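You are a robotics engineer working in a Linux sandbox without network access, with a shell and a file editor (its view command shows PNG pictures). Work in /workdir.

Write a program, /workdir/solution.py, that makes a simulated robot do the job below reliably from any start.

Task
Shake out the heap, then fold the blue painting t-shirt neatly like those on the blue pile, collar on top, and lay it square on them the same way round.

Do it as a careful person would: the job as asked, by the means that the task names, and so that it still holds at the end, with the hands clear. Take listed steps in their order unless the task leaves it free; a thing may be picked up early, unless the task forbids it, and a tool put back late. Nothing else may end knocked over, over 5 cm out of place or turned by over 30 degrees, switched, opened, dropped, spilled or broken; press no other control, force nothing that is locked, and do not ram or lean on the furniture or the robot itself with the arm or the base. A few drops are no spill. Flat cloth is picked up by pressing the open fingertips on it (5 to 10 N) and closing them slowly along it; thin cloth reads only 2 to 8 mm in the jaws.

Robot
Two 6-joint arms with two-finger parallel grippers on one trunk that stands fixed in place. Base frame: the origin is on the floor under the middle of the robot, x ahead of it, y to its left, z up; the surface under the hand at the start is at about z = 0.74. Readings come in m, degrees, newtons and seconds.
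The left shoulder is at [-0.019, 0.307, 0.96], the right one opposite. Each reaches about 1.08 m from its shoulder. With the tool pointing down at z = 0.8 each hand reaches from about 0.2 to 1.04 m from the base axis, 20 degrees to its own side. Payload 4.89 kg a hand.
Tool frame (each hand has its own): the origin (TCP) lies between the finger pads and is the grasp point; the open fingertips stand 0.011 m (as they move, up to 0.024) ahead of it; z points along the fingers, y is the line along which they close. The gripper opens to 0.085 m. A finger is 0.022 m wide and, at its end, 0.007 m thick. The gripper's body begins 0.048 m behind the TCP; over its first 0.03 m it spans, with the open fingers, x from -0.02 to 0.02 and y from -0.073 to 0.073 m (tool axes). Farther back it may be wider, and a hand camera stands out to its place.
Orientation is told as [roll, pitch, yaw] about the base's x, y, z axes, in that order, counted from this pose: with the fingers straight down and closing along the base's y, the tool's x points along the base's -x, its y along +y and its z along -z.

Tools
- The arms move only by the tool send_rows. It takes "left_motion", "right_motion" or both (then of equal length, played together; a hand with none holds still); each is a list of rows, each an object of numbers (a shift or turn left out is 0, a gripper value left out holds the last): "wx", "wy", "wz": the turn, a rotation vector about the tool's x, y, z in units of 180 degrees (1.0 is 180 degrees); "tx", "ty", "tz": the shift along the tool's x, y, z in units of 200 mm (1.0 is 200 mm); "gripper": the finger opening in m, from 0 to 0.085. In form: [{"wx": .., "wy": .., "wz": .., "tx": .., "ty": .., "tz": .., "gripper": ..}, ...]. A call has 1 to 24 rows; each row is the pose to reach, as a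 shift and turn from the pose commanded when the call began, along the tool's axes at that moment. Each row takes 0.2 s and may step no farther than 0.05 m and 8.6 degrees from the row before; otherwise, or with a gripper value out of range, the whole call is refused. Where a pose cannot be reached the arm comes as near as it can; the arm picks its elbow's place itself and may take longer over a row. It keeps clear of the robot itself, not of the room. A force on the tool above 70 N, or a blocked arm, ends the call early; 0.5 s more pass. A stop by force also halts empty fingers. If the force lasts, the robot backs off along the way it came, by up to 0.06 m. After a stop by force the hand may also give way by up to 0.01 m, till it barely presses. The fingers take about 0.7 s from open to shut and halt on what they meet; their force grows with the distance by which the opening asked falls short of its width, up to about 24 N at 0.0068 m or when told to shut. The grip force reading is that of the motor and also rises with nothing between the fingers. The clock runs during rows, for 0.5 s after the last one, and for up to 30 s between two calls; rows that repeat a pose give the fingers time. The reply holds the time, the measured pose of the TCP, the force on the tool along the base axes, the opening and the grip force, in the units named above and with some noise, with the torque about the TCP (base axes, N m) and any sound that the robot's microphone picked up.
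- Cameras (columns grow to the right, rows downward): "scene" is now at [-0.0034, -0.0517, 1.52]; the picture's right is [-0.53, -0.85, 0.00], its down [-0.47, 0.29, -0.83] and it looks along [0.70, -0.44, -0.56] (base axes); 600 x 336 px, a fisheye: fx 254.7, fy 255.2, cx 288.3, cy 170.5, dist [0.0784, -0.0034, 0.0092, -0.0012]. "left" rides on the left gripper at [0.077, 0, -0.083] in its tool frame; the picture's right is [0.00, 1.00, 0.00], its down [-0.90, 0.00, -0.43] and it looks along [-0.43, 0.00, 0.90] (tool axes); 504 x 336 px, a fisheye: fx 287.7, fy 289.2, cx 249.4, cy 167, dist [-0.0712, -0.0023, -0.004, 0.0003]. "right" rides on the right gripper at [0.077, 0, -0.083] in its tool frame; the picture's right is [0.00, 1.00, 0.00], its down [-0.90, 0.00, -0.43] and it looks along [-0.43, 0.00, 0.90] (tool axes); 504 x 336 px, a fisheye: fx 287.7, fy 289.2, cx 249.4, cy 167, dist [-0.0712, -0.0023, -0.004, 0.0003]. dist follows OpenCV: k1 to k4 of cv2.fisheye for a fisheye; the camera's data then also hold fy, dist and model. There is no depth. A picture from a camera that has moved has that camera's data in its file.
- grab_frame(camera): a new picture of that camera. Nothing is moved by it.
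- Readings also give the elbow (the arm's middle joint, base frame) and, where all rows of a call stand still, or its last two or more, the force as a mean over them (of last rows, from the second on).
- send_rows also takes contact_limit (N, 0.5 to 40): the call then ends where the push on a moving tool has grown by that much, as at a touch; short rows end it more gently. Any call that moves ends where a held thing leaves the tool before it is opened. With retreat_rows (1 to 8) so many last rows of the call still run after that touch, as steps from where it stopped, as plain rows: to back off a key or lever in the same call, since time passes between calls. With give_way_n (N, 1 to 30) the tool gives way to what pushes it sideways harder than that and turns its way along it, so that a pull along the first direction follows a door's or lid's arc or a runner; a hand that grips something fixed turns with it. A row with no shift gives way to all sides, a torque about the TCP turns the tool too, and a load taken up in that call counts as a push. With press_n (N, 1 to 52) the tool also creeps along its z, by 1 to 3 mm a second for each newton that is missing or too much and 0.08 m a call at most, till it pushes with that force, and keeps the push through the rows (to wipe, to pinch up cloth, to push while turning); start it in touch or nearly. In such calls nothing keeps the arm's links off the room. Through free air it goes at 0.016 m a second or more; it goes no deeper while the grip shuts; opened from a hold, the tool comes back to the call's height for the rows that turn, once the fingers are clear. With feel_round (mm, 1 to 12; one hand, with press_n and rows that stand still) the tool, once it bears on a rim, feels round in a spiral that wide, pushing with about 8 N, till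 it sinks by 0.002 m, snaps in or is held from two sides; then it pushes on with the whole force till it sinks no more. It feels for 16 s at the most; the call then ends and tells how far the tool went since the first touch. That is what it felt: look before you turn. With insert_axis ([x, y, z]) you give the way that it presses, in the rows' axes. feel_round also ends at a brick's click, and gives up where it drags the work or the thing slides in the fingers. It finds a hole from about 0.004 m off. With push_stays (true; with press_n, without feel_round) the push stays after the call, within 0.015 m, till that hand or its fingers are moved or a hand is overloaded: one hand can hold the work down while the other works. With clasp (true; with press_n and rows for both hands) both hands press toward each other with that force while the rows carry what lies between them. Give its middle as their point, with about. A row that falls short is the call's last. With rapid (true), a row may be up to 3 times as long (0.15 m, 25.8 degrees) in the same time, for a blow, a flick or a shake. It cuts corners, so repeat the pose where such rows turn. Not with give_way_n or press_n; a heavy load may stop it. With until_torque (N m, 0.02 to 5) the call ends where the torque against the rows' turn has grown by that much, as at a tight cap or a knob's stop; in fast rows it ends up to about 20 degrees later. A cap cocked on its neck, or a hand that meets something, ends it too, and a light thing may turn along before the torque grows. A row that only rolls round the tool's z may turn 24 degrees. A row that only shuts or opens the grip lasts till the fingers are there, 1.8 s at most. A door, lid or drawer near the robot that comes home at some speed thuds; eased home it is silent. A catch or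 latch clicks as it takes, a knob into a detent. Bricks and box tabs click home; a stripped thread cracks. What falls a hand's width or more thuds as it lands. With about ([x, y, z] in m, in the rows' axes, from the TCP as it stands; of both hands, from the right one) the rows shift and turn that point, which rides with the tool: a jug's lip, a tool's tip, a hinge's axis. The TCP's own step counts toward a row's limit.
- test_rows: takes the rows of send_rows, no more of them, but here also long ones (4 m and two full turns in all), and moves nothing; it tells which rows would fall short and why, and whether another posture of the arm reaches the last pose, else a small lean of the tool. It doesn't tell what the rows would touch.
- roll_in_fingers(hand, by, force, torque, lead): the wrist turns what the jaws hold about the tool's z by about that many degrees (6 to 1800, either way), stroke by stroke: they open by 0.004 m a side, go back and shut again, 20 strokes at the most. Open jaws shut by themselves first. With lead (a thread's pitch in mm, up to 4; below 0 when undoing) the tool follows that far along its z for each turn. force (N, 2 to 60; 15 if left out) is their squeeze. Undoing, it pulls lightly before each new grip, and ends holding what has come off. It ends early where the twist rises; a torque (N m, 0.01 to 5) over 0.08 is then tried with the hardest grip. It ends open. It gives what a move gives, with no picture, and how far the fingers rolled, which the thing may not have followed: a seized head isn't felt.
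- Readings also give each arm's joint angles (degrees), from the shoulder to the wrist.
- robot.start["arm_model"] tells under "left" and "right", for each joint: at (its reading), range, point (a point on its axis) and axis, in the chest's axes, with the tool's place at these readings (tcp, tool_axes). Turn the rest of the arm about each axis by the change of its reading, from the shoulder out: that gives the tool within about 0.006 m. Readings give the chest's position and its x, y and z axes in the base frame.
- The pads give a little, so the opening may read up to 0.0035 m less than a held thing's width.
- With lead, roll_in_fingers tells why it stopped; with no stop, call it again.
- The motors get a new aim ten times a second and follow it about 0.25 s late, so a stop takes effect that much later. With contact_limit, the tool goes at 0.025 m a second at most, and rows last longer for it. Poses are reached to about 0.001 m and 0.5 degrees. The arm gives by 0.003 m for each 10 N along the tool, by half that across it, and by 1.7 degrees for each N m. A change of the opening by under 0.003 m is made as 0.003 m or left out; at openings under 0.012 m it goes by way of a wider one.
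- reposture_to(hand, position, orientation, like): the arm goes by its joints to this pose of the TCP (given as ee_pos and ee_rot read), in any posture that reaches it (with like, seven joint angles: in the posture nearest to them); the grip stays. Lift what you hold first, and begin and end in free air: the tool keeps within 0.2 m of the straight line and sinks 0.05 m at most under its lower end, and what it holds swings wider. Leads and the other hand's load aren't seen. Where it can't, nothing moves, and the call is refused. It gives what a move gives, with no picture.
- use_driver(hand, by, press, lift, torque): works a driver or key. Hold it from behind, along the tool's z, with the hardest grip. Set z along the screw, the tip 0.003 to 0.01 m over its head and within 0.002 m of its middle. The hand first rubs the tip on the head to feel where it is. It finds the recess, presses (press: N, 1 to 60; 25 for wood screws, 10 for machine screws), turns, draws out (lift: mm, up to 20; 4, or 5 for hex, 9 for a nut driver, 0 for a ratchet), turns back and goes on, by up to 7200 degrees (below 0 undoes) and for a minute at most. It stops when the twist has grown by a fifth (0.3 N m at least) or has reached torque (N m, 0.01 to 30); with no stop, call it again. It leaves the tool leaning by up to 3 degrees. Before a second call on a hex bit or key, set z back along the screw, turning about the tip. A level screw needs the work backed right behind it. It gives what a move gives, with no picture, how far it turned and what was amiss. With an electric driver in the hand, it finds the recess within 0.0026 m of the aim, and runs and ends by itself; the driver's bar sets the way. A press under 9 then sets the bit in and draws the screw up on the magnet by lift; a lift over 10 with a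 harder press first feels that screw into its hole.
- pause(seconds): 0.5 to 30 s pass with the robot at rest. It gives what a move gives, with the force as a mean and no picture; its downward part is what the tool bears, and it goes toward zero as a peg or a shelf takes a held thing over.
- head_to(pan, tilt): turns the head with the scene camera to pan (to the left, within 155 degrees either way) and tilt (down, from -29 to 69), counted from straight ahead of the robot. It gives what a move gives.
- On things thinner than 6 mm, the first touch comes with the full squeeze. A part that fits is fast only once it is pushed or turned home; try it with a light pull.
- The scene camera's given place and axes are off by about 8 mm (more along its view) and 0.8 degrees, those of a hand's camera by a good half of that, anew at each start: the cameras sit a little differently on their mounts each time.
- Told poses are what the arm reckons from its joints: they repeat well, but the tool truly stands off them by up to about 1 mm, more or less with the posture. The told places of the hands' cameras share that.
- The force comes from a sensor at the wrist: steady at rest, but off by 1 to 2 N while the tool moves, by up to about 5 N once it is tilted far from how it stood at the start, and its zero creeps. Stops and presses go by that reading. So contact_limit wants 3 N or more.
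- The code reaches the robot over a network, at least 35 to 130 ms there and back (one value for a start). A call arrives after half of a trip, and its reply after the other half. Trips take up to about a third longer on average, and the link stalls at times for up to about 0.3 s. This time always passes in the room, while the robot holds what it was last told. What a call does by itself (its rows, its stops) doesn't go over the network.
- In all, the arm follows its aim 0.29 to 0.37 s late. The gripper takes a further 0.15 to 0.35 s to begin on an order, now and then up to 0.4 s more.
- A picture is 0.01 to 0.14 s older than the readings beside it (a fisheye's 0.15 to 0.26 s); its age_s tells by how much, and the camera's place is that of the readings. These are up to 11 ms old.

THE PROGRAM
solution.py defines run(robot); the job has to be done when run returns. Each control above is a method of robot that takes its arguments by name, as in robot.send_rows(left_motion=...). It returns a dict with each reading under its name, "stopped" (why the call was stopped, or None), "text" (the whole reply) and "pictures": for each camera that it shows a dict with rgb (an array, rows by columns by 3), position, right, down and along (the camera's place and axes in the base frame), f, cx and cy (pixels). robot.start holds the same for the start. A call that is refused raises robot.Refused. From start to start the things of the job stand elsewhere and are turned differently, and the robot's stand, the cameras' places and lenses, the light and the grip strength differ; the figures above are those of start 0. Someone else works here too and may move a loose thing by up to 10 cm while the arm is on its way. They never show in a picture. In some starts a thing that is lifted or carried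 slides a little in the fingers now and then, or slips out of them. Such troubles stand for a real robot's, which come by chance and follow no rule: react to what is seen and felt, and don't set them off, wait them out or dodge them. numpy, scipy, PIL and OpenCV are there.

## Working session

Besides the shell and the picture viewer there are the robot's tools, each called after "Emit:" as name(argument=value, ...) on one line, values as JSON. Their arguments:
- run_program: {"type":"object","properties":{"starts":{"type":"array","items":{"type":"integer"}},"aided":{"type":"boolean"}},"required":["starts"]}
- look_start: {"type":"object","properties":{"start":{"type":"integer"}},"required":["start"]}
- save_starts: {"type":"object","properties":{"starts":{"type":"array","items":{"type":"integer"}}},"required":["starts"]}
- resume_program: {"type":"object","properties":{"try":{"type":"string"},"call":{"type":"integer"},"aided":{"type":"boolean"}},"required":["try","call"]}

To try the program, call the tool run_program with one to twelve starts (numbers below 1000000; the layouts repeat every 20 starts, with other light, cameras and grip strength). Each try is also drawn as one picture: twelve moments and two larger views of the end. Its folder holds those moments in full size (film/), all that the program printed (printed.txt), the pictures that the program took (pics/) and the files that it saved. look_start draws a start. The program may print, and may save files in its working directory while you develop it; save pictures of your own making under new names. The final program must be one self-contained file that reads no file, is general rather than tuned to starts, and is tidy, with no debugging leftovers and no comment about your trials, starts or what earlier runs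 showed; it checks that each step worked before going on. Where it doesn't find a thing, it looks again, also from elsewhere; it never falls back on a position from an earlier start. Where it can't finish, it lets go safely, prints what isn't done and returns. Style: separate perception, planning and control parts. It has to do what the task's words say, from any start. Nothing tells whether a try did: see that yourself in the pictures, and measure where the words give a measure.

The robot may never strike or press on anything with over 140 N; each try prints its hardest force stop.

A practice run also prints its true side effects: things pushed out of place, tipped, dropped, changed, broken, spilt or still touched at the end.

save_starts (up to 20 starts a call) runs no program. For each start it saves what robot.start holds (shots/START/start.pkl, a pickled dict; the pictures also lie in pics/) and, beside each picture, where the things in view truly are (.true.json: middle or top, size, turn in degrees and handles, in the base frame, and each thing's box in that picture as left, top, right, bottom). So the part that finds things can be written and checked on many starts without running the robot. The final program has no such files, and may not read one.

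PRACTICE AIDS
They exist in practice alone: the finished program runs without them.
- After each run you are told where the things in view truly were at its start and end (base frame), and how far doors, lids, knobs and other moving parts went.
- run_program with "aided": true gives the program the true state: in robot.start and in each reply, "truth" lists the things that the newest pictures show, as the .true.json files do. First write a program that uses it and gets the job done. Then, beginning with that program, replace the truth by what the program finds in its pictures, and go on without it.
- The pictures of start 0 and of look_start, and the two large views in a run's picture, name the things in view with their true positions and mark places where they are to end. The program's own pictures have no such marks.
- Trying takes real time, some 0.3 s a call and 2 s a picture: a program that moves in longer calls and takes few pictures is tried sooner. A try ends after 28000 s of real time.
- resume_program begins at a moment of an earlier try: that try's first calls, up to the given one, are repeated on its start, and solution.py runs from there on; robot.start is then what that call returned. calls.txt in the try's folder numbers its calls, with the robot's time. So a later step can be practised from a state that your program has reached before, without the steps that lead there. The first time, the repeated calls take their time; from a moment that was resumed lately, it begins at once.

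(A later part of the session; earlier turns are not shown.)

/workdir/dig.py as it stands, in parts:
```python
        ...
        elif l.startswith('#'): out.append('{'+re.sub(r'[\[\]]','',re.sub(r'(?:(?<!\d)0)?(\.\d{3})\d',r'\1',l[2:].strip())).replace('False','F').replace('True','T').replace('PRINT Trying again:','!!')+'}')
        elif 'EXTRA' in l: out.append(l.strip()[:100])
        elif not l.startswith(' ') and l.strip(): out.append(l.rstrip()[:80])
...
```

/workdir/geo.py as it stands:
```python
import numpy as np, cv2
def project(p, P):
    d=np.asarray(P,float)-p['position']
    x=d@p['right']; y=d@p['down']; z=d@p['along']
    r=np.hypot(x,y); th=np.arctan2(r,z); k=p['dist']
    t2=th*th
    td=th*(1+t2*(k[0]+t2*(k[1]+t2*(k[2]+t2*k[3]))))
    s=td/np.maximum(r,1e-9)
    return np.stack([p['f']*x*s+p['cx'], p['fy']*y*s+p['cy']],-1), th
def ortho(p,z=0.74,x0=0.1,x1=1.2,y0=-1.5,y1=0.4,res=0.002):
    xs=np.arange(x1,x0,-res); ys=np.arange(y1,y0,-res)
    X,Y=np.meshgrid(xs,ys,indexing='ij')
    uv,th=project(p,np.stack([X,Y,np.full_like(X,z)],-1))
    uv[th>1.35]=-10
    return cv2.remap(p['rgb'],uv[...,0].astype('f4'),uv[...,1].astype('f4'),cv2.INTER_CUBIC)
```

```bash
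cd /workdir && python dig.py 017
```

```text
== runs/017_start0
  survey@2 <8> {open None} shake_out@27 g4.0,3.2 s=475:1.5 <9> {open .937 .326 .313 F F} shake_out@72 g4.0,4.5 s=330:2.4 <10> <11> {open .837 .330 .425 F T} slide@104 <12> {laid None} <13> {open None} shake_out@119 g0.0,3.2 {!! the cloth is not in the fingers} put_down@124 <14> {open .815 .332 .443 F T} slide@132 <15> {laid .880 .524 -.311 -82.000 .330 .443} {sleeve -1 -.209 .291} spread_sleeves@142 g2.5 {sleeve 1 .214 .298} g2.5 <16> {laid .865 .522 -.332 -82.682 .330 .445} {sleeves -.199 .326 .247 .326} fold_near_side@167 g4.0,4.5 <17> {laid .956 .541 -.324 -79.000 .242 .449} fold_far_side@182 g0.0,1.5 {!! the cloth is not in the fingers} put_down@188 <18> {laid .932 .549 -.321 -80.363 .242 .447} fold_far_side@195 g2.5,2.5 <19> {laid 1.000 .543 -.317 -82.000 .180 .449} slide@210 <20> {pile .701 -.017 -6.203 .174 .206 .055} <21> {laid 1.000 .761 -.369 183.636 .178 .449} drape@227 g2.0,2.5 <22> <23> {draped -.022 -.311 2.287 .089 -.089} fold_onto_pile@252 <24> inspect@269 <25> {placed -.002 -.003 2.000}
== runs/017_start1
  survey@2 <8> <9> {open None} shake_out@29 g3.6,4.0 s=450:2.9 <10> <11> {open 1.000 .318 .283 F F} shake_out@74 g3.2,3.6 s=322:3.1 <12> {open .961 .322 .429 F T} slide@101 <13> {laid 1.000 .520 -.310 -80.363 .318 .433} {sleeve -1 -.205 .299} spread_sleeves@114 g2.5 {sleeve 1 .196 .280} g0.4 {!! the cloth is not in the fingers} put_down@130 <14> {laid .997 .506 -.338 -83.636 .322 .431} {sleeve -1 -.193 .311} spread_sleeves@135 g2.9 {sleeve 1 .197 .277} g2.5 <15> {laid 1.000 .510 -.365 -79.000 .318 .433} <16> {open 1.000 .318 .435 F T} slide@162 <17> {laid 1.000 .525 -.324 -82.000 .320 .437} {sleeve -1 -.224 .323} spread_sleeves@172 g2.5 {sleeve 1 .212 .346} g4.0 <18> {laid 1.000 .536 -.366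 -83.023 .318 .431} <19> {open 1.000 .318 .431 F T} slide@199 <20> {laid 1.000 .522 -.319 -82.000 .320 .435} {sleeve -1 -.205 .307} spread_sleeves@208 g2.9 {sleeve 1 .210 .316} g3.6 <21> {laid 1.000 .529 -.356 -82.682 .322 .433} <22> {open 1.000 .322 .433 F T} slide@234 <23> {laid 1.000 .526 -.322 -83.363 .322 .435} {sleeve -1 -.205 .307} spread_sleeves@242 g2.9 {sleeve 1 .213 .307} g2.9 <24> {laid 1.000 .523 -.362 -82.341 .320 .431} <25> {open .997 .322 .431 F T} slide@268 <26> {laid 1.000 .524 -.322 -82.614 .318 .431} {sleeve -1 -.209 .319} spread_sleeves@276 g2.9 {time limit}
== runs/017_start3
  survey@2 <8> {open None} shake_out@28 g4.0,4.0 s=450:2.0 <9> <10> {open 1.000 .318 .287 F F} shake_out@73 g4.0,4.0 s=318:3.8 <11> {open .950 .324 .427 F T} slide@106 <12> {laid .997 .524 -.315 -81.317 .322 .429} {sleeve -1 -.236 .314} {sleeve 1 .207 .298} spread_sleeves@118 g2.2 <13> {laid 1.000 .534 -.327 -76.000 .318 .431} {sleeves -.236 .315 .195 .344} fold_near_side@132 g4.3,2.5 <14> {laid 1.000 .550 -.320 -72.591 .242 .433} fold_far_side@154 g2.5,2.9 <15> {laid 1.000 .538 -.313 -75.317 .182 .437} slide@169 <16> {pile .722 -.118 9.280 .174 .212 .040} <17> {laid .997 .757 -.375 183.704 .182 .441} drape@186 g0.0,2.5 {!! the cloth is not in the fingers} put_down@192 <18> {laid .977 .768 -.376 183.023 .182 .437} drape@199 g3.6,2.5 <19> <20> {draped -.004 -.325 2.291 .090 -.093} fold_onto_pile@224 <21> inspect@242 <22> {placed .016 -.009 -2.000}
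== runs/017_start4
  survey@2 <8> {open None} shake_out@29 g4.0,4.8 s=450:2.3 <9> <10> {open 1.000 .318 .299 T F} shake_out@75 g3.2,3.6 s=295:1.3 <11> {open .995 .320 .403 F T} slide@105 <12> {laid .980 .534 -.328 -83.636 .322 .395} <13> {open .989 .322 .395 F F} shake_out@122 g4.0,4.0 s=333:5.8 <14> {open .991 .322 .393 F F} {!! a corner of the shirt is out of reach} put_down@151 <15> {open .980 .322 .393 F F} {!! a corner of the shirt is out of reach} put_down@156 <16> {open .982 .322 .393 F F} {!! a corner of the shirt is out of reach} put_down@161 <17> {open .980 .322 .393 F F} {!! a corner of the shirt is out of reach} put_down@166 <18> {open .982 .322 .393 F F} {!! a corner of the shirt is out of reach} put_down@171 <19> {open .984 .322 .393 F F} {!! a corner of the shirt is out of reach} put_down@177 <20> {open .980 .322 .391 F F} {!! a corner of the shirt is out of reach} put_down@182 <21> {open .982 .322 .393 F F} {!! a corner of the shirt is out of reach} put_down@187 <22> {open .984 .322 .393 F F} {!! a corner of the shirt is out of reach} put_down@192 <23> {open .978 .322 .393 F F} {!! a corner of the shirt is out of reach} put_down@198 <24> {open .984 .322 .393 F F} {!! a corner of the shirt is out of reach} put_down@203 <25> {open .982 .322 .393 F F} {!! a corner of the shirt is out of reach} put_down@208 <26> {open .980 .322 .395 F F} {!! a corner of the shirt is out of reach} put_down@214 <27> {open .987 .322 .393 F F} {!! a corner of the shirt is out of reach} put_down@218 <28> {open .982 .322 .393 F F} {!! a corner of the shirt is out of reach} put_down@224 <29> {open .984 .322 .393 F F} {!! a corner of the shirt is out of reach} put_down@229 <30> {open .980 .322 .393 F F} {!! a corner of the shirt is out of reach} put_down@235 <31> {open .982 .322 .395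 F F} {!! a corner of the shirt is out of reach} put_down@239 <32> {open .980 .322 .393 F F} {!! a corner of the shirt is out of reach} put_down@245 <33> {open .984 .322 .393 F F} {!! a corner of the shirt is out of reach} put_down@250 <34> {open .984 .322 .393 F F} {!! a corner of the shirt is out of reach} put_down@255 <35> {open .984 .322 .395 F F} {!! a corner of the shirt is out of reach} put_down@261 <36> {open .984 .322 .393 F F} {!! a corner of the shirt is out of reach} put_down@266 <37> {open .982 .322 .393 F F} {!! a corner of the shirt is out of reach} put_down@271 <38> {open .980 .322 .395 F F} {!! a corner of the shirt is out of reach} put_down@277 <39> {open .984 .322 .393 F F} {!! a corner of the shirt is out of reach} put_down@282 {time limit}
== runs/017_start6
  survey@2 <8> {open None} shake_out@28 g3.1,2.4 s=425:1.2 <9> {open .997 .322 .291 F F} shake_out@67 g2.7,2.4 s=325:2.9 <10> {open .987 .322 .431 F T} slide@95 <11> {laid .995 .520 -.318 -79.954 .322 .429} {sleeve -1 -.203 .289} spread_sleeves@107 g2.4 {sleeve 1 .203 .298} g1.7 <12> {laid .989 .521 -.341 -80.363 .322 .429} {sleeves -.206 .317 .222 .331} fold_near_side@134 g3.7,4.1 <13> {laid .921 .537 -.330 -79.000 .242 .433} fold_far_side@153 g2.0,3.7 <14> {laid 1.000 .527 -.326 -82.954 .182 .439} slide@174 <15> <16> {pile .791 -.120 3.652 .174 .211 .040} <17> {laid 1.000 .755 -.377 182.682 .182 .437} drape@192 g2.7,2.4 <18> <19> {draped -.005 -.321 3.436 .089 -.091} fold_onto_pile@217 <20> inspect@234 <21> {placed .010 -.000 -4.000}
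== runs/017_start7
  survey@2 <8> {open None} shake_out@28 g4.0,2.8 s=450:1.7 <9> <10> {open 1.000 .320 .287 F F} shake_out@71 g4.0,3.6 s=322:3.0 <11> {open .991 .322 .437 F T} slide@103 <12> {laid .954 .518 -.314 -79.614 .326 .431} {sleeve -1 -.241 .321} {sleeve 1 .208 .288} spread_sleeves@116 g2.0 <13> {laid .967 .523 -.319 -77.636 .322 .435} {sleeves -.239 .324 .205 .359} fold_near_side@131 g4.8,3.2 <14> {laid .976 .554 -.310 -77.636 .244 .437} fold_far_side@150 g2.0,0.0 {!! the cloth is not in the fingers} put_down@156 <15> {laid .943 .559 -.308 -79.000 .242 .437} fold_far_side@162 g2.0,2.8 <16> {laid 1.000 .552 -.305 -80.914 .186 .439} slide@176 <17> {pile .702 -.055 2.884 .174 .208 .043} <18> {laid 1.000 .757 -.374 183.088 .182 .441} drape@193 g1.6,2.0 <19> <20> {draped -.016 -.320 5.710 .089 -.087} fold_onto_pile@216 <21> inspect@232 <22> {placed .010 -.009 -2.000}
== runs/017_start8
  survey@2 <8> <9> {open None} shake_out@30 g4.0,3.5 s=500:2.7 <10> <11> {open 1.000 .318 .299 F F} shake_out@81 g3.5,3.5 s=323:2.9 <12> {open .969 .324 .435 F T} slide@113 <13> {laid .950 .530 -.315 -81.045 .326 .431} {sleeve -1 -.240 .328} {sleeve 1 .201 .290} spread_sleeves@126 g0.0 {!! the cloth is not in the fingers} put_down@132 <14> {laid .952 .540 -.319 -81.317 .326 .431} {sleeve -1 -.244 .329} {sleeve 1 .204 .307} spread_sleeves@138 g0.0 {!! the cloth is not in the fingers} put_down@144 <15> {laid .969 .541 -.320 -82.000 .326 .431} {sleeve -1 -.241 .325} {sleeve 1 .208 .304} spread_sleeves@150 g2.4 <16> {laid .965 .549 -.327 -80.363 .326 .431} {sleeves -.235 .333 .224 .323} fold_near_side@165 g3.3,4.0 <17> {laid .910 .566 -.316 -77.977 .242 .437} fold_far_side@184 g2.4,2.0 <18> {laid 1.000 .553 -.312 -79.273 .186 .441} slide@200 <19> {pile .771 -.040 19.800 .174 .206 .044} <20>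 {laid 1.000 .763 -.369 184.317 .184 .443} drape@217 g3.3,2.9 <21> <22> {draped -.013 -.303 -1.145 .087 -.087} fold_onto_pile@241 <23> inspect@259 <24> {placed .002 .001 2.000}
== runs/017_start9
  survey@2 <8> {open None} shake_out@28 g3.5,3.5 s=375:1.3 <9> {open .995 .324 .313 T F} shake_out@68 g3.5,3.1 s=326:4.3 <10> {open .987 .322 .437 F T} slide@101 <11> {laid .943 .553 -.326 -85.000 .326 .431} {sleeve -1 -.219 .308} spread_sleeves@115 g2.7 {sleeve 1 .246 .313} <12> {laid .982 .538 -.337 -89.363 .322 .441} {sleeves -.186 .287 .256 .316} fold_near_side@128 g3.5,3.5 <13> {laid .997 .566 -.334 -88.682 .250 .441} fold_far_side@146 g2.0,2.0 <14> {laid 1.000 .555 -.333 -91.682 .184 .443} slide@163 <15> {pile .657 -.064 10.738 .174 .206 .048} <16> {laid .980 .756 -.371 182.554 .182 .443} drape@181 g1.6,1.6 <17> <18> {draped -.006 -.313 2.291 .087 -.089} fold_onto_pile@205 <19> inspect@222 <20> {placed -.016 -.008 -2.000}
== runs/017_start13
  survey@2 <8> {open None} shake_out@29 g3.1,3.6 s=475:1.3 <9> <10> {open 1.000 .320 .313 T F} shake_out@78 g3.9,4.4 s=323:4.6 <11> {open 1.000 .312 .435 F T} slide@112 <12> {laid 1.000 .536 -.320 -83.022 .318 .433} {sleeve -1 -.203 .299} spread_sleeves@127 g2.9 {sleeve 1 .200 .306} g1.6 {!! the cloth is not in the fingers} put_down@147 <13> <14> <15> {laid None} <16> <17> {open None} {!! a corner of the shirt is out of reach} put_down@160 <18> <19> {open None} {!! a corner of the shirt is out of reach} put_down@167 <20> <21> {open None} {!! a corner of the shirt is out of reach} put_down@175 <22> <23> {open None} {!! a corner of the shirt is out of reach} put_down@182 <24> <25> {open None} {!! a corner of the shirt is out of reach} put_down@189 <26> <27> {open None} {!! a corner of the shirt is out of reach} put_down@196 <28> <29> {open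 None} {!! a corner of the shirt is out of reach} put_down@203 <30> {open None} {!! a corner of the shirt is out of reach} put_down@208 <31> <32> {open None} {!! a corner of the shirt is out of reach} put_down@216 <33> <34> {open None} {!! a corner of the shirt is out of reach} put_down@223 <35> <36> {open None} {!! a corner of the shirt is out of reach} put_down@230 <37> <38> {open None} {!! a corner of the shirt is out of reach} put_down@237 <39> <40> {open None} {!! a corner of the shirt is out of reach} put_down@244 <41> <42> {open None} {!! a corner of the shirt is out of reach} put_down@251 <43> <44> {open None} {!! a corner of the shirt is out of reach} put_down@258 <45> <46> {open None} {!! a corner of the shirt is out of reach} put_down@265 <47> {open None} {!! a corner of the shirt is out of reach} put_down@270 <48> <49> {open None} {!! a corner of the shirt is out of reach} put_down@278 {time limit}
== runs/017_start15
  survey@2 <8> {open None} shake_out@28 g3.6,2.8 s=500:1.9 <9> <10> {open .995 .318 .305 F F} shake_out@76 g4.0,3.6 s=322:4.1 <11> {open .987 .324 .431 F T} slide@110 <12> {laid 1.000 .526 -.311 -80.636 .322 .431} {sleeve -1 -.244 .323} {sleeve 1 .221 .295} spread_sleeves@122 g2.0 <13> {laid 1.000 .527 -.317 -77.636 .318 .433} {sleeves -.241 .321 .210 .354} fold_near_side@136 g4.0,3.2 <14> {laid .997 .549 -.312 -77.023 .238 .435} fold_far_side@151 g2.4,2.8 <15> {laid 1.000 .539 -.309 -79.954 .182 .437} slide@166 <16> {pile .654 -.061 15.648 .176 .206 .043} <17> {laid 1.000 .760 -.371 184.045 .182 .437} drape@182 g1.6,2.4 <18> <19> {draped -.022 -.301 6.842 .091 -.087} fold_onto_pile@204 <20> inspect@221 <21> {placed .005 -.007 -2.000}
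== runs/017_start16
  survey@2 <8> <9> {open None} shake_out@28 g3.2,4.1 s=500:3.2 <10> <11> {open 1.000 .318 .307 T F} shake_out@74 g3.2,4.3 s=321:2.6 <12> {open 1.000 .310 .413 F T} slide@106 <13> {laid 1.000 .538 -.324 -82.341 .318 .407} {sleeve -1 -.206 .263} spread_sleeves@121 g2.4 {sleeve 1 .237 .292} <14> {laid 1.000 .536 -.329 -88.000 .314 .413} {sleeves -.188 .303 .245 .292} fold_near_side@133 g3.5,4.3 <15> {laid .913 .566 -.302 -90.106 .246 .435} fold_far_side@152 g2.4,2.4 <16> {laid .876 .557 -.302 -93.781 .182 .435} slide@169 <17> {pile .778 -.002 -.000 .174 .206 .040} <18> {laid .871 .756 -.369 183.870 .178 .439} drape@186 g2.7,1.9 <19> EXTRA {'stops so far': '1, the hardest at 70 N', 'stopped in row 16 (left hand)': 'the force on the  {!! stopped in row 16 (left hand): the force on the tool passed its limit at 70 N (the readings are from after the stop); the commanded pose is now the measured one} put_down@202 EXTRA {'stops so far': '1, the hardest at 70 N'} EXTRA {'stops so far': '1, the hardest at 70 N'} EXTRA {'stops so far': '1, the hardest at 70 N'} <20> {laid .812 .663 .027 184.716 .162 .187} EXTRA {'stops so far': '1, the hardest at 70 N'} <21> {open None} shake_out@211 EXTRA {'stops so far': '1, the hardest at 70 N'} EXTRA {'stops so far': '1, the hardest at 70 N'} g4.1,3.5 EXTRA {'stops so far': '1, the hardest at 70 N'} EXTRA {'stops so far': '1, the hardest at 70 N'} EXTRA {'stops so far': '1, the hardest at 70 N'} EXTRA {'stops so far': '1, the hardest at 70 N'} s=225:0.4 EXTRA {'stops so far': '1, the hardest at 70 N'} s=250:1.1 EXTRA {'stops so far': '1, the hardest at 70 N'} s=275:1.4 EXTRA {'stops so far': '1, the hardest at 70 N'} EXTRA {'stops so far': '1, the hardest at 70 N'} EXTRA {'stops so far': '1, the hardest at 70 N'} EXTRA {'stops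 so far': '1, the hardest at 70 N'} EXTRA {'stops so far': '1, the hardest at 70 N'} <22> {open .852 .286 .357 T F} shake_out@246 EXTRA {'stops so far': '1, the hardest at 70 N'} EXTRA {'stops so far': '1, the hardest at 70 N'} g4.3,2.7 EXTRA {'stops so far': '1, the hardest at 70 N'} EXTRA {'stops so far': '1, the hardest at 70 N'} EXTRA {'stops so far': '1, the hardest at 70 N'} EXTRA {'stops so far': '1, the hardest at 70 N'} s=253:-0.3 EXTRA {'stops so far': '1, the hardest at 70 N'} s=278:0.2 EXTRA {'stops so far': '1, the hardest at 70 N'} s=303:0.9 EXTRA {'stops so far': '1, the hardest at 70 N'} s=328:4.0 EXTRA {'stops so far': '1, the hardest at 70 N'} EXTRA {'stops so far': '1, the hardest at 70 N'} EXTRA {'stops so far': '1, the hardest at 70 N'} EXTRA {'stops so far': '1, the hardest at 70 N'} <23> {open None} shake_out@278 EXTRA {'stops so far': '1, the hardest at 70 N'} EXTRA {'stops so far': '1, the hardest at 70 N'} g3.2,4.3 EXTRA {'stops so far': '1, the hardest at 70 N'} {time limit}
== runs/017_start17
  survey@2 <8> {open None} shake_out@27 g4.4,4.4 s=500:2.5 <9> <10> {open 1.000 .318 .303 F F} shake_out@73 g4.1,4.1 s=320:2.7 <11> {open .997 .318 .413 F T} slide@106 <12> {laid .978 .524 -.306 -81.659 .320 .421} {sleeve -1 -.205 .298} spread_sleeves@118 g2.7 {sleeve 1 .226 .280} <13> {laid .991 .515 -.314 -82.682 .322 .429} {sleeves -.216 .323 .225 .293} fold_near_side@132 g4.8,4.4 <14> {laid .910 .539 -.306 -82.273 .242 .433} fold_far_side@151 g2.4,3.6 <15> {laid 1.000 .532 -.299 -86.023 .190 .439} slide@167 <16> {pile .679 -.042 -20.247 .174 .206 .039} <17> {laid 1.000 .757 -.372 183.635 .190 .435} drape@184 g2.0,2.4 <18> EXTRA {'stops so far': '1, the hardest at 70 N', 'stopped in row 16 (left hand)': 'the force on the  {!! stopped in row 16 (left hand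): the force on the tool passed its limit at 70 N (the readings are from after the stop); the commanded pose is now the measured one} put_down@204 EXTRA {'stops so far': '1, the hardest at 70 N'} EXTRA {'stops so far': '1, the hardest at 70 N'} EXTRA {'stops so far': '1, the hardest at 70 N'} <19> {laid .869 .568 -.006 168.363 .180 .193} EXTRA {'stops so far': '1, the hardest at 70 N'} <20> {open None} shake_out@212 EXTRA {'stops so far': '1, the hardest at 70 N'} EXTRA {'stops so far': '1, the hardest at 70 N'} g3.6,4.4 EXTRA {'stops so far': '1, the hardest at 70 N'} EXTRA {'stops so far': '1, the hardest at 70 N'} EXTRA {'stops so far': '1, the hardest at 70 N'} EXTRA {'stops so far': '1, the hardest at 70 N'} s=225:0.2 EXTRA {'stops so far': '1, the hardest at 70 N'} s=250:2.0 EXTRA {'stops so far': '1, the hardest at 70 N'} EXTRA {'stops so far': '1, the hardest at 70 N'} EXTRA {'stops so far': '1, the hardest at 70 N'} EXTRA {'stops so far': '1, the hardest at 70 N'} EXTRA {'stops so far': '1, the hardest at 70 N'} <21> {open None} shake_out@244 EXTRA {'stops so far': '1, the hardest at 70 N'} EXTRA {'stops so far': '1, the hardest at 70 N'} g4.1,6.8 EXTRA {'stops so far': '1, the hardest at 70 N'} EXTRA {'stops so far': '1, the hardest at 70 N'} EXTRA {'stops so far': '1, the hardest at 70 N'} EXTRA {'stops so far': '1, the hardest at 70 N'} s=348:-0.1 EXTRA {'stops so far': '1, the hardest at 70 N'} s=373:0.1 EXTRA {'stops so far': '1, the hardest at 70 N'} s=398:0.9 EXTRA {'stops so far': '1, the hardest at 70 N'} s=423:3.2 EXTRA {'stops so far': '1, the hardest at 70 N'} EXTRA {'stops so far': '1, the hardest at 70 N'} EXTRA {'stops so far': '1, the hardest at 70 N'} EXTRA {'stops so far': '1, the hardest at 70 N'} EXTRA {'stops so far': '1, the hardest at 70 N'}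 <22> EXTRA {'stops so far': '1, the hardest at 70 N'} <23> {open None} shake_out@281 EXTRA {'stops so far': '1, the hardest at 70 N'} {time limit}
```

```bash
cd /workdir && sed -i "s/elif 'EXTRA' in l: out.append(l.strip()\[:100\])/elif 'EXTRA' in l: (out.append(l.strip()[:100]) if l.count(\"':\")>1 or 'stops so far' not in l else 0)/" dig.py && python ov.py 4 0.0008 0.3 0.80 017 0:-1 3:-1 6:-1 7:-1 8:-1 9:-1 15:-1 15:16
```

```text
(no output)
```

View /workdir/view/s.png

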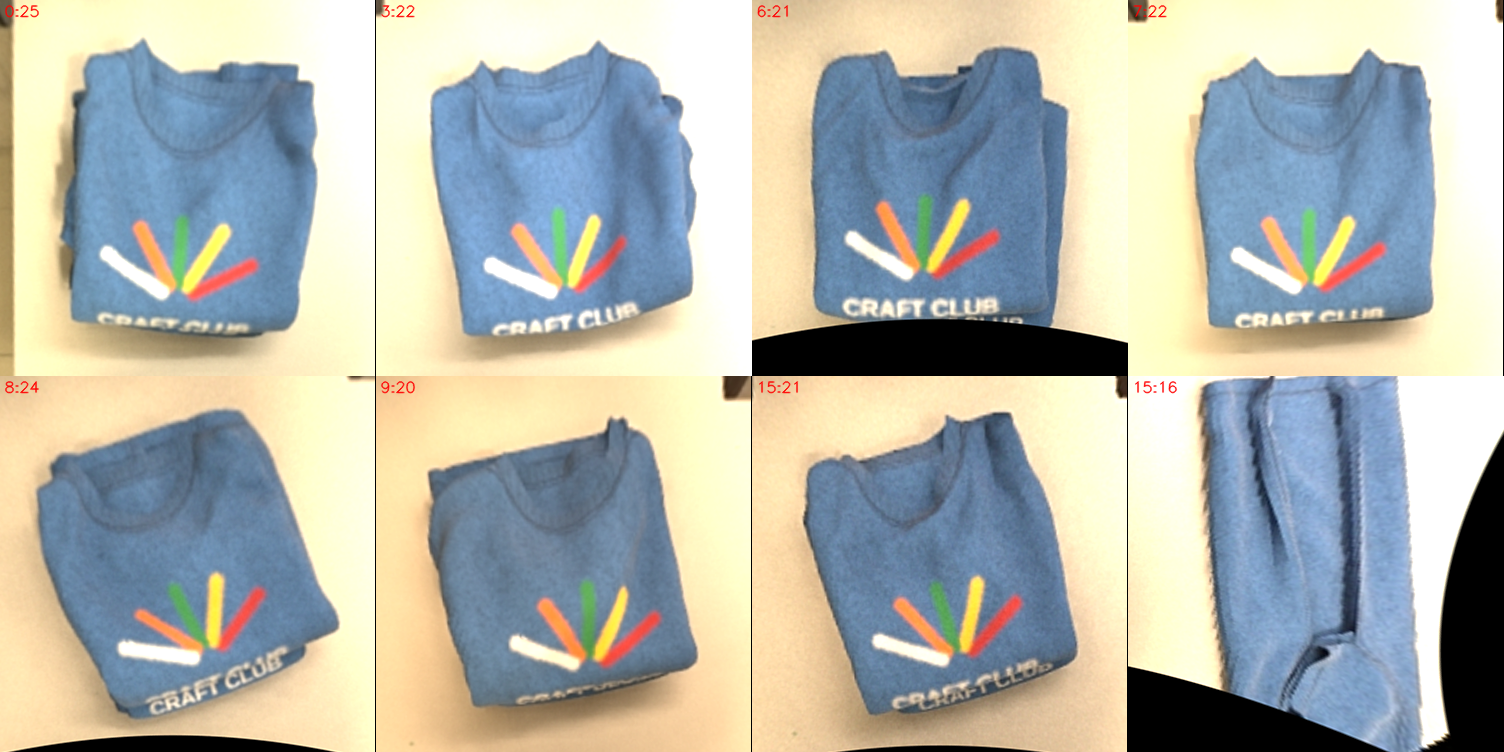

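```bash
cd /workdir && python ov.py 4 0.0015 0.58 0.745 017 0:15,16 3:12,13 6:11,12 7:12,13 8:13,16 9:11,12 && cp view/s.png view/s1.png && python ov.py 4 0.0015 0.58 0.745 017 15:12,13 16:13,14 17:12,13 1:13,15,17,18 4:11,14; for k in 16 17; do grep -B4 -A2 'stopped in row 16 (left hand)' runs/017_start$k/log.txt | cut -c1-420 | head -9; done
```

```text
[192.8s/1746] c103 drape/go 16 stop: None l: [0.3825, -0.3223, 0.7768] [-0.1, -12.3, -86.5] F[1.6, -0.4, 2.2] g0.0027 25.6 r: [0.3919, -0.467, 0.7771] [0.0, -12.0, 94.1] F[-0.3, 0.6, 1.2] g0.0019 25.9
[196.3s/1803] c104 drape/press_along/go 14 stop: None l: [0.4725, 0.0631, 0.7686] [1.6, -12.5, -90.2] F[-1.0, -6.4, 31.7] g0.0027 25.7 r: [0.4728, -0.0741, 0.7777] [0.8, -12.0, 89.8] F[-0.7, -0.3, -0.4] g0.0019 26.5
   snap 19 c105
   truth [[0.4900 -0.0010 0.7570] [0.4700 -0.0400 0.7720] [0.5410 0.0230 0.7570] [0.5190 -0.0030 0.7620]] neck [0.4290 -0.0450 0.7480] open 0.2500 top 0.7830 c [0.5440 -0.0050 0.7540]
[200.4s/1893] c106 drape/go 16 stop: stopped in row 16 (left hand): the force on the tool passed its limit at 70 N (the readings are from after the stop); the commanded pose is now the measured one l: [0.8707, 0.0712, 0.8088] [0.5, -11.7, -89.9] F[0.2, 0.5, 2.5] g0.0027 26.1 r: [0.8707, -0.0763, 0.8158] [1.2, -12.0, 89.8] F[-0.1, -0.1, -0.8] g0.0019 25.8
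   EXTRA {'stops so far': '1, the hardest at 70 N', 'stopped in row 16 (left hand)': 'the force on the tool passed its limit at 70 N (the readings are from after the stop); the commanded pose is now the measured one'}
# PRINT Trying again: stopped in row 16 (left hand): the force on the tool passed its limit at 70 N (the readings are from after the stop); the commanded pose is now the measured one
[202.3s/1924] c107 put_down/release 1 stop: None l: [0.8709, 0.0711, 0.8089] [0.5, -11.7, -89.9] F[2.2, 0.2, 0.9] g0.0297 0.0 r: [0.8711, -0.0764, 0.8165] [1.3, -12.0, 89.8] F[-0.2, 0.0, -0.3] g0.03 0.0
   EXTRA {'stops so far': '1, the hardest at 70 N'}
[191.8s/1790] c101 drape/go 16 stop: None l: [0.3824, -0.3174, 0.7737] [0.1, -11.7, -86.8] F[-0.2, 0.4, 2.4] g0.002 19.6 r: [0.3931, -0.4741, 0.7763] [0.0, -12.3, 93.8] F[0.9, -0.3, 1.8] g0.0024 19.1
[195.9s/1860] c102 drape/press_along/go 17 stop: None l: [0.3998, 0.0826, 0.7685] [5.8, -11.5, -110.6] F[-0.2, -6.2, 32.2] g0.0015 19.7 r: [0.3497, -0.059, 0.7859] [5.1, -10.8, 69.3] F[0.9, -1.0, 0.1] g0.0024 19.7
   snap 18 c103
   truth [[0.3810 0.0630 0.7460] [0.3570 -0.0360 0.7780] [0.4590 -0.0160 0.7510] [0.4170 -0.0420 0.7480]] neck [0.3350 0.0240 0.7440] open 0.2800 top 0.7790 c [0.4450 -0.0170 0.7520]
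[200.2s/1965] c104 drape/go 16 stop: stopped in row 16 (left hand): the force on the tool passed its limit at 70 N (the readings are from after the stop); the commanded pose is now the measured one l: [0.7908, 0.002, 0.8086] [4.5, -10.5, -110.7] F[0.1, 1.0, 5.0] g0.0015 19.6 r: [0.738, -0.1475, 0.8153] [4.9, -11.1, 69.3] F[1.0, -0.6, 0.6] g0.0024 19.5
   EXTRA {'stops so far': '1, the hardest at 70 N', 'stopped in row 16 (left hand)': 'the force on the tool passed its limit at 70 N (the readings are from after the stop); the commanded pose is now the measured one'}
# PRINT Trying again: stopped in row 16 (left hand): the force on the tool passed its limit at 70 N (the readings are from after the stop); the commanded pose is now the measured one
[203.8s/2023] c105 put_down/release 1 stop: None l: [0.7914, 0.0027, 0.8096] [4.4, -10.5, -110.7] F[0.8, 0.1, 2.2] g0.0296 0.0 r: [0.7391, -0.148, 0.8142] [4.9, -11.1, 69.3] F[0.5, -0.9, 0.3] g0.0304 0.1
   EXTRA {'stops so far': '1, the hardest at 70 N'}
```

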